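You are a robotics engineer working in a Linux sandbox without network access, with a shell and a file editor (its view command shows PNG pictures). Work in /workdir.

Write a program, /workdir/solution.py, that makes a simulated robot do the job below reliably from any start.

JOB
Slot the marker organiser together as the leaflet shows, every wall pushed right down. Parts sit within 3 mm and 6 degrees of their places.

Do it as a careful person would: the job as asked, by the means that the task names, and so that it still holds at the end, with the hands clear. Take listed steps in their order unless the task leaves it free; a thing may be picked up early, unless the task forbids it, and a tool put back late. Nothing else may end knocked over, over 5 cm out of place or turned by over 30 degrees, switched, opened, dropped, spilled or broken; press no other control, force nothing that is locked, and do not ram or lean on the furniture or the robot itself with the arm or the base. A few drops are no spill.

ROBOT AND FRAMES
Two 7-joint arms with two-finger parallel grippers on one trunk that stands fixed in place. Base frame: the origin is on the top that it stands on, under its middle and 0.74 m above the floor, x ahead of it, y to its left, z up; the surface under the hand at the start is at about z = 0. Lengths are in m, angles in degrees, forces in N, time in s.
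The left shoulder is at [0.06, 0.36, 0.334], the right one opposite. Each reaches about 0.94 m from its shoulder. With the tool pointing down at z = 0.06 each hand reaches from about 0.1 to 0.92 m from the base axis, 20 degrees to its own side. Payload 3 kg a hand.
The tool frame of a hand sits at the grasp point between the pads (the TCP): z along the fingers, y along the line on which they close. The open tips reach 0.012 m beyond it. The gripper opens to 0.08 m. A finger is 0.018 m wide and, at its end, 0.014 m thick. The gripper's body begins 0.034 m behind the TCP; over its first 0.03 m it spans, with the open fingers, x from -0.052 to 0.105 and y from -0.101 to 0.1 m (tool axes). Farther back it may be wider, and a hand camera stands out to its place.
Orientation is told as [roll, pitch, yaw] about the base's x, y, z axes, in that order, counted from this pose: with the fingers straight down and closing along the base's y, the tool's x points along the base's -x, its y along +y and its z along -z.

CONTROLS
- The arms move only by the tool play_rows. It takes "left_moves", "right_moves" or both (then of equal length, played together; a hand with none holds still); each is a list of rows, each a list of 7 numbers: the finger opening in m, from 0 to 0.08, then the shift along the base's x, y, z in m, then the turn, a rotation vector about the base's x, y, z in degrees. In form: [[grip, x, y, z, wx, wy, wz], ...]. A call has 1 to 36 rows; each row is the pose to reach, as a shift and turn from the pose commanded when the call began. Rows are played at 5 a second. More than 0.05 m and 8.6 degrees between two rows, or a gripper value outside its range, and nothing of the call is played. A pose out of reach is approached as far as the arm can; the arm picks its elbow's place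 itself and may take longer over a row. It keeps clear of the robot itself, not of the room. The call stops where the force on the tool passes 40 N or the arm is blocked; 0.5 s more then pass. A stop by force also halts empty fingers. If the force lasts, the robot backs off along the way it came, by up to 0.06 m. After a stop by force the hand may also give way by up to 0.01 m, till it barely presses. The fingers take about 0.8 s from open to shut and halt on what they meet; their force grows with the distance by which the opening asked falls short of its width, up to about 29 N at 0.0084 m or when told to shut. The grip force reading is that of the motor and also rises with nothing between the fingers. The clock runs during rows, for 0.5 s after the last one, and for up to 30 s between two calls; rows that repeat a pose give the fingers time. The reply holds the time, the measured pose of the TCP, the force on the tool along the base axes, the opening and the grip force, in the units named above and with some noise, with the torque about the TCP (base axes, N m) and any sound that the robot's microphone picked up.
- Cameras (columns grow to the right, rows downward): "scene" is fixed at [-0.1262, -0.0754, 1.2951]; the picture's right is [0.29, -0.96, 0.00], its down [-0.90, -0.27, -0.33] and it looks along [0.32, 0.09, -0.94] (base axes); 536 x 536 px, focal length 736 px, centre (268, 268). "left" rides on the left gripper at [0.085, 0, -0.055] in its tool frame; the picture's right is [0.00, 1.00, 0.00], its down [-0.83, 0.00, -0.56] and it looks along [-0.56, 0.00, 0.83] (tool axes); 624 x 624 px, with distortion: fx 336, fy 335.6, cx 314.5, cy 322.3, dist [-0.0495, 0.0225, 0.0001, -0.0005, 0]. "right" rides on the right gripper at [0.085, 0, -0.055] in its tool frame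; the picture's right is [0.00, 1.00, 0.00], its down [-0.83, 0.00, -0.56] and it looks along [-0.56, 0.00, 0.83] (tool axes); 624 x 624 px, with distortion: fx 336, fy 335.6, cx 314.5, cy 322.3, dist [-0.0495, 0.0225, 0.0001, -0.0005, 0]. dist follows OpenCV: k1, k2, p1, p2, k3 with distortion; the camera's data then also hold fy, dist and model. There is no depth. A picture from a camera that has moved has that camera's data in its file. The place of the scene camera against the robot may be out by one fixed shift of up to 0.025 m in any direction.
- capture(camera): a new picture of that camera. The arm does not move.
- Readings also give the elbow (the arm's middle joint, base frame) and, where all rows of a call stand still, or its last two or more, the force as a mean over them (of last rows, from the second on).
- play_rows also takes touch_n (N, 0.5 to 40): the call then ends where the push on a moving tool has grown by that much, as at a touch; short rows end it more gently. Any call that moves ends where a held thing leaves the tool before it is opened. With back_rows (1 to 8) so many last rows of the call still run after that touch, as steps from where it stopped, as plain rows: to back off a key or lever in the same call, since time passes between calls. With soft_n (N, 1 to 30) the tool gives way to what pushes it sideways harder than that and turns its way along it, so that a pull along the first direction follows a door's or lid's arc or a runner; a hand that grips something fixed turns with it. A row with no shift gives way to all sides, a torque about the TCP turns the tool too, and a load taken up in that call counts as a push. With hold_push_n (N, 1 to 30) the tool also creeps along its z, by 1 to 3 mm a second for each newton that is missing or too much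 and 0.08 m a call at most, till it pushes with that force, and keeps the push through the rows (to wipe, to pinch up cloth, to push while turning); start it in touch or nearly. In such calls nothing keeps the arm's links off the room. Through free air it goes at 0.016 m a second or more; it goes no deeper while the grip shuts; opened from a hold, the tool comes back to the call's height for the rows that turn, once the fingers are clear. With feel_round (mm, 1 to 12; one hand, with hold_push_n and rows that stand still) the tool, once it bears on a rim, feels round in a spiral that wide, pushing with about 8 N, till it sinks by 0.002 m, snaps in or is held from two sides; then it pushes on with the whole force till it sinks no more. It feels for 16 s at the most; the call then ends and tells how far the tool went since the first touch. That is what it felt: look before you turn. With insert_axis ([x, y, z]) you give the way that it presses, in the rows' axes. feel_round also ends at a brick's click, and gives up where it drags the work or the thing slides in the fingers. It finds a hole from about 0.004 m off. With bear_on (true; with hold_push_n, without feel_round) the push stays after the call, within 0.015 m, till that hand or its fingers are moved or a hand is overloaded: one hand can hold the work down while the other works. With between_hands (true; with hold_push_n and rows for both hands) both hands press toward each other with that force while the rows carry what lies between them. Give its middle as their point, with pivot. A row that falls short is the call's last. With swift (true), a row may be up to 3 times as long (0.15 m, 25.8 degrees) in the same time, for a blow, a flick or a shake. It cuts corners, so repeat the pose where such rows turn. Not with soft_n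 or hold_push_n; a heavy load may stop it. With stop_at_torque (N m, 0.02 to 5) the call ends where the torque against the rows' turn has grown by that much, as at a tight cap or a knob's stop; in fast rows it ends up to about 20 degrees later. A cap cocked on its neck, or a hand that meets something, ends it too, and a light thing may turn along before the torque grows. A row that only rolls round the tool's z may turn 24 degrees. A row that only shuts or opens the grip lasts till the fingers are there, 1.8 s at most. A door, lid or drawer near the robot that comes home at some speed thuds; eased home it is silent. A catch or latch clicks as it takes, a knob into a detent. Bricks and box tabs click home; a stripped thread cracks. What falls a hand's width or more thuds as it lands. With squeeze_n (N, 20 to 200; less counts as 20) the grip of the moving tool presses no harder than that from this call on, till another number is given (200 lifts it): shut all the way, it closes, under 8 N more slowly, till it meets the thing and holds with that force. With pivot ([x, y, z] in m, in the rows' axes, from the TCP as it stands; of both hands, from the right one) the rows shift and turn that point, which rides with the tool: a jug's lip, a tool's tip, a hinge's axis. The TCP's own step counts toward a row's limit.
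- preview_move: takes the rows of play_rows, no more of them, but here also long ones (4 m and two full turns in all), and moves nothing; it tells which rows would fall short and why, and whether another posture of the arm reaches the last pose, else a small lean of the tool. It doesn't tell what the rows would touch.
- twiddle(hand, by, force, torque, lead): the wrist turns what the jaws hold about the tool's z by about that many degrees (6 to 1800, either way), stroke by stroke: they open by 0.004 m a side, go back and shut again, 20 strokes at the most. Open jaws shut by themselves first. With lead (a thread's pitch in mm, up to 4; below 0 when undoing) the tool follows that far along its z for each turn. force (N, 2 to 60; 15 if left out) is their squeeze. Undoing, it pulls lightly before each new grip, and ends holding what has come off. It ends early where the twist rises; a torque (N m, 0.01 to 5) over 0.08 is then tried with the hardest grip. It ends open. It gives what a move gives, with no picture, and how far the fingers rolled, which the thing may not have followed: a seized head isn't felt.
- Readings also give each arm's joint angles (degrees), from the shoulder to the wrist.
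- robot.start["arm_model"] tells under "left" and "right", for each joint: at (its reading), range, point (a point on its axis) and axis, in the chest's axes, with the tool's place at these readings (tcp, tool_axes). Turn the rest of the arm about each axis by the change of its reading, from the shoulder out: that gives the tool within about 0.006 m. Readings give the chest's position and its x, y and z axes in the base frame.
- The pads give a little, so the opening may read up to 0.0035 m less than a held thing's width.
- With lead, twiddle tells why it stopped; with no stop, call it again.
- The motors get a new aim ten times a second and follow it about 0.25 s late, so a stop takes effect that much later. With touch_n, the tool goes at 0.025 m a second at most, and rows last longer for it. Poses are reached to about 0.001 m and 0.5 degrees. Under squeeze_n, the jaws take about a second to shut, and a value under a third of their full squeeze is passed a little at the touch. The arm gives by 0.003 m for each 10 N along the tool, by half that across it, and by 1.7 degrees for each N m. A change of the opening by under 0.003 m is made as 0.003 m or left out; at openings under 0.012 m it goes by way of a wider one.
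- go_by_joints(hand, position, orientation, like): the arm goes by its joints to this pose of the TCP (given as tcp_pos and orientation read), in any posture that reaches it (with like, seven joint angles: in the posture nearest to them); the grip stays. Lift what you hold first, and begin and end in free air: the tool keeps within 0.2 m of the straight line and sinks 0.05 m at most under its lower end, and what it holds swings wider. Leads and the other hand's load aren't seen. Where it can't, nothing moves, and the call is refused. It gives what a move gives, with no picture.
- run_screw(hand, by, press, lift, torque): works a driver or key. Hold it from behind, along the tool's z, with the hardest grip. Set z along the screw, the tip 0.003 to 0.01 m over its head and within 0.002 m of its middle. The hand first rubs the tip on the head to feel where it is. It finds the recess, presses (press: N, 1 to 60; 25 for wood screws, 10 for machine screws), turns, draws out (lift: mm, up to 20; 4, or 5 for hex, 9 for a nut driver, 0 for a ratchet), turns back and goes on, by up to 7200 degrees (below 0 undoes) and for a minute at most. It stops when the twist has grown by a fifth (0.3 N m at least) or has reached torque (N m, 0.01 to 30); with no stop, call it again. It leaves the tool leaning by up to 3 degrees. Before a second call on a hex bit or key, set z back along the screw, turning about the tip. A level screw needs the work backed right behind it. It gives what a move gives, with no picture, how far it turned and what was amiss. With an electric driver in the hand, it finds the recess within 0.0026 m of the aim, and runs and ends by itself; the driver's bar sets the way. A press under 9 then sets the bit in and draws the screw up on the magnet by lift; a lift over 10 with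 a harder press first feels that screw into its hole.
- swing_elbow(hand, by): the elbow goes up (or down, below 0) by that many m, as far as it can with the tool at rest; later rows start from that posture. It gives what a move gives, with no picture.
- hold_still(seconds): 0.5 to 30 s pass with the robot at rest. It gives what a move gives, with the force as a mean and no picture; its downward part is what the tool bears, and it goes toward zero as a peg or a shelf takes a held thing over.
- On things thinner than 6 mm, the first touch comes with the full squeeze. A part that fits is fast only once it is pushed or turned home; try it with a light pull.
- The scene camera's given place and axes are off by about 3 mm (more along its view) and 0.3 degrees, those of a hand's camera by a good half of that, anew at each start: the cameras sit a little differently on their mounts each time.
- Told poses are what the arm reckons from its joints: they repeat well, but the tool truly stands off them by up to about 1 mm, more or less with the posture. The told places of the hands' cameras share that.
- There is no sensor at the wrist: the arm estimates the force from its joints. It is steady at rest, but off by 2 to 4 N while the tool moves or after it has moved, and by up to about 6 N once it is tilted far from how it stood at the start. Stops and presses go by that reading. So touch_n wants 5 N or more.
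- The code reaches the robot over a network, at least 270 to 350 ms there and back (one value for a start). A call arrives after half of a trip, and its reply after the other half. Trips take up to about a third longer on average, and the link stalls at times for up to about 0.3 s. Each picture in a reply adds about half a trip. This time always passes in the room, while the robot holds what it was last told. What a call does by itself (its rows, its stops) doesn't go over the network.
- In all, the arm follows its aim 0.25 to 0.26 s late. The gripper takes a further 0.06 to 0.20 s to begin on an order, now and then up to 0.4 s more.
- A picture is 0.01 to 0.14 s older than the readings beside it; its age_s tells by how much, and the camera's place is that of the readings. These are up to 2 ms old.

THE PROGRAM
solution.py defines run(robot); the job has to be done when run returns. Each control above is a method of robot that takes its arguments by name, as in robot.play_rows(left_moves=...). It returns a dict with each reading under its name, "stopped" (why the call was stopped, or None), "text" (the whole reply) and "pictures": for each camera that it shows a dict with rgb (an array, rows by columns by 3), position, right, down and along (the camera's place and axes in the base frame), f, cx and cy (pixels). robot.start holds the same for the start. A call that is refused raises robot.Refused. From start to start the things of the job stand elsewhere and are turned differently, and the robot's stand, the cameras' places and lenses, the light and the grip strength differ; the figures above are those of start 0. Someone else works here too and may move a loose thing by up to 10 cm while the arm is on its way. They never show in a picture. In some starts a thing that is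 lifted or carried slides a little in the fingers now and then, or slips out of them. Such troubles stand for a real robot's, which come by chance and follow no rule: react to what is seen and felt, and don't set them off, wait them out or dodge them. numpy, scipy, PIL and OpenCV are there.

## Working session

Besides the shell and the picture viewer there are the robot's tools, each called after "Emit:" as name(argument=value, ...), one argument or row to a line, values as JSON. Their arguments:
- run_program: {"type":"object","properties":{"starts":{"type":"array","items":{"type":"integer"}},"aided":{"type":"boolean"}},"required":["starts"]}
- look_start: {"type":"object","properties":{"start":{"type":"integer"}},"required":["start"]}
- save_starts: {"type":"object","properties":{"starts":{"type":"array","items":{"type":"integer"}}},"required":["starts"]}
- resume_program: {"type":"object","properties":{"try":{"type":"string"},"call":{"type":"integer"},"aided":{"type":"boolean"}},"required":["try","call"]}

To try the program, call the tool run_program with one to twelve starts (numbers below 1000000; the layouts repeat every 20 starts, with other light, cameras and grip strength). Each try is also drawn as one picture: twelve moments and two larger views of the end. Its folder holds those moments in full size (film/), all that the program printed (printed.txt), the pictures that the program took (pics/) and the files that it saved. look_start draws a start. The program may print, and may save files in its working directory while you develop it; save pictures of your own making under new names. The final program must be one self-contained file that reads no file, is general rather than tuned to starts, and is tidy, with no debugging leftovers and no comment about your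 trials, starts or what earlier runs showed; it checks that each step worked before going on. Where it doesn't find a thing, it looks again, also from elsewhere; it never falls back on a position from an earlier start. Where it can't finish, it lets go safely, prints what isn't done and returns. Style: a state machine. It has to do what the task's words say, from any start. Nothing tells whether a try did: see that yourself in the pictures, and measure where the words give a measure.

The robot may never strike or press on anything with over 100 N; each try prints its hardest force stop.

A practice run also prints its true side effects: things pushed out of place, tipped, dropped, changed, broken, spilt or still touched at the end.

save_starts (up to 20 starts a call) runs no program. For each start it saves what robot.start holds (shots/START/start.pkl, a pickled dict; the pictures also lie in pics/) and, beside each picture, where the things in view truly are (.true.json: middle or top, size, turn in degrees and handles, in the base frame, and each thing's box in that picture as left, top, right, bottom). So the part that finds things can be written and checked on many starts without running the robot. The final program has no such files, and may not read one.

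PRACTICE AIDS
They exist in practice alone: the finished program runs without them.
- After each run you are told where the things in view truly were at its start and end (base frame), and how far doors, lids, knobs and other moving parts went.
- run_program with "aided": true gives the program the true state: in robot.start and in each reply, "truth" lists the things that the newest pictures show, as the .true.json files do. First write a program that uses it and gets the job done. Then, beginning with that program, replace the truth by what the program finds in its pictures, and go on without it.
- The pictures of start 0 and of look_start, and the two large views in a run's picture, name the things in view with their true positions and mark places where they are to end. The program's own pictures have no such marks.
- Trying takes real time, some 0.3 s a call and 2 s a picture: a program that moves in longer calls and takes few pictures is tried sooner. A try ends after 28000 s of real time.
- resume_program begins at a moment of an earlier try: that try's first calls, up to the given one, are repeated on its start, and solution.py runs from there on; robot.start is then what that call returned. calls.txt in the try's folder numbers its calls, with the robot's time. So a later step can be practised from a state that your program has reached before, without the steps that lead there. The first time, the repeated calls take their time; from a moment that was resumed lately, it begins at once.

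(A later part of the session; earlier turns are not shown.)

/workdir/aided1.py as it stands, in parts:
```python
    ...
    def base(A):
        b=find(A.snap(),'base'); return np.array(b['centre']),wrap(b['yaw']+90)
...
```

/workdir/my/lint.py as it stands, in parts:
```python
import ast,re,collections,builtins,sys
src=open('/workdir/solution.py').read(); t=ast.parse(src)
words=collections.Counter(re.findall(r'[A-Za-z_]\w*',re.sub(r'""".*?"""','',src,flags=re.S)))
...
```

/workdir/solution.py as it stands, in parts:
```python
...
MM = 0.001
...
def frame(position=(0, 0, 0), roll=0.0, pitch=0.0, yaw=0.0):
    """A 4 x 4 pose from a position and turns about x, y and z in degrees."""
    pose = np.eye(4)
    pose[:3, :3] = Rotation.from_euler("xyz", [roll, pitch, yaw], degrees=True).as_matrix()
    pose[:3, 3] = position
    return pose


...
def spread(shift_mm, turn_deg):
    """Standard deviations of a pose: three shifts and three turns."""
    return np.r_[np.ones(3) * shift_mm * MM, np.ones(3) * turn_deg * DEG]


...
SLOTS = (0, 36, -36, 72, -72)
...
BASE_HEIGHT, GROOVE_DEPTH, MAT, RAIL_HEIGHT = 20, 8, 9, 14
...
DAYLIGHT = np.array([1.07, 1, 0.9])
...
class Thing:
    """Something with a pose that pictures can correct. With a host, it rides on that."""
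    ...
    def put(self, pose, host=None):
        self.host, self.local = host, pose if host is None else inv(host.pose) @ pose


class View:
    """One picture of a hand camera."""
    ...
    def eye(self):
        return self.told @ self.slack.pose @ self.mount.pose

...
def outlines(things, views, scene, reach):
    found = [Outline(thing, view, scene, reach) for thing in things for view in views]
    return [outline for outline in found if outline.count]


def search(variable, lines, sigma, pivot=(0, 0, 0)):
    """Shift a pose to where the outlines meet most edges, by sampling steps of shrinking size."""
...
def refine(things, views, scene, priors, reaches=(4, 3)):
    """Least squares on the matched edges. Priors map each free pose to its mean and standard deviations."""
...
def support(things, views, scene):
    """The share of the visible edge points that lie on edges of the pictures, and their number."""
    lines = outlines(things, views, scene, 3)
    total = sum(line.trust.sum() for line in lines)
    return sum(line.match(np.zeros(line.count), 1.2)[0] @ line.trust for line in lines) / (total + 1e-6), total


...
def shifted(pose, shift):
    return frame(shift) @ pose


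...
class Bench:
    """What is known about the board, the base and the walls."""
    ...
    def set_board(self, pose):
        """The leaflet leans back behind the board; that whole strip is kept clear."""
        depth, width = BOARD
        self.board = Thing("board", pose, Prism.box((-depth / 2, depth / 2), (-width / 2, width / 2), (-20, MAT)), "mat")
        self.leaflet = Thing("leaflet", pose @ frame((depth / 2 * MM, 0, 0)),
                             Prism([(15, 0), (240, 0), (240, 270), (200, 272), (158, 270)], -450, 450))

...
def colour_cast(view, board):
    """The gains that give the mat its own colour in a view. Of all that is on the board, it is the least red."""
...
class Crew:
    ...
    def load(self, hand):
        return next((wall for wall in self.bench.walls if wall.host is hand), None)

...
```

View /workdir/my/end123.png

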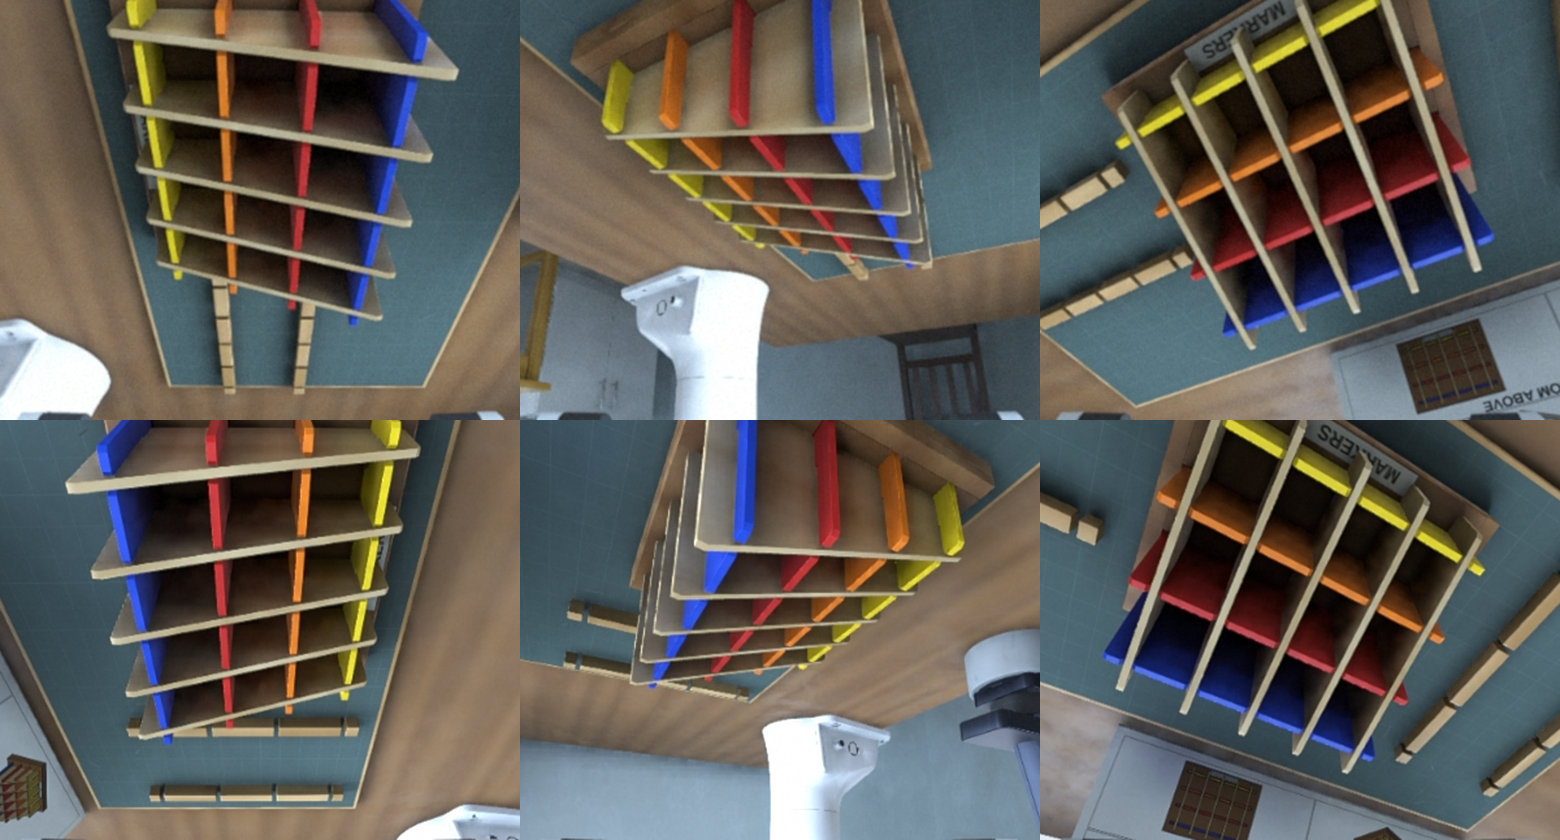

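```bash
cd /workdir; cat > my/endfit.py <<'E'
import glob,json,sys
from PIL import Image
exec(open('/workdir/solution.py').read())
fs=sorted(glob.glob('/workdir/runs/059_start123/pics/*.png'),key=lambda f:int(f.split('/')[-1].split('_')[0]))[-6:]
mounts={s:Thing('mount',np.eye(4)) for s in('left','right')}
views=[]
for f in fs:
    p=json.load(open(f[:-3]+'json')); p['rgb']=np.array(Image.open(f).convert('RGB'))
    views.append(View(p,mounts[f.split('_')[-1][:-4]],DAYLIGHT))
b=Bench(); b.set_board(frame((.355,-.05,0)))
views=[View(v.picture,v.mount,DAYLIGHT*colour_cast(v,b.board)) for v in views]
P=frame((.3145,-.0603,MAT*MM),yaw=-.5); b.base.put(P)
for w,y in zip(b.cross_walls,SLOTS): w.seat=frame((0,y*MM,BASE_HEIGHT*MM))
for w in b.long_walls+b.cross_walls: w.put(P@w.seat)
for m in mounts.values():
    own=[v for v in views if v.mount is m]
    search(m,outlines(b.walls,own,b.things,10),spread((2,2,3),.2))
refine(b.walls,views,b.things,{m:(np.eye(4),spread((2,2,4),.2)) for m in mounts.values()},(5,3,3))
print('walls',np.round(support(b.walls,views,b.things),2))
for d in (-10,-6,-3,-2,-1,0,1,2,3,6,10):
    b.base.put(shifted(P,Y*d*MM)); print(d,round(support([b.base,b.label],views,b.things)[0],2),end=' | ')
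E
python3 my/endfit.py; echo; python3 my/lint.py; cmp solution.py final_059.py && echo unchanged
```

```text
walls [5.7000e-01 5.3478e+03]
-10 0.34 | -6 0.34 | -3 0.35 | -2 0.4 | -1 0.52 | 0 0.59 | 1 0.55 | 2 0.4 | 3 0.36 | 6 0.34 | 10 0.35 | 
long lines [] 1987
unchanged
```

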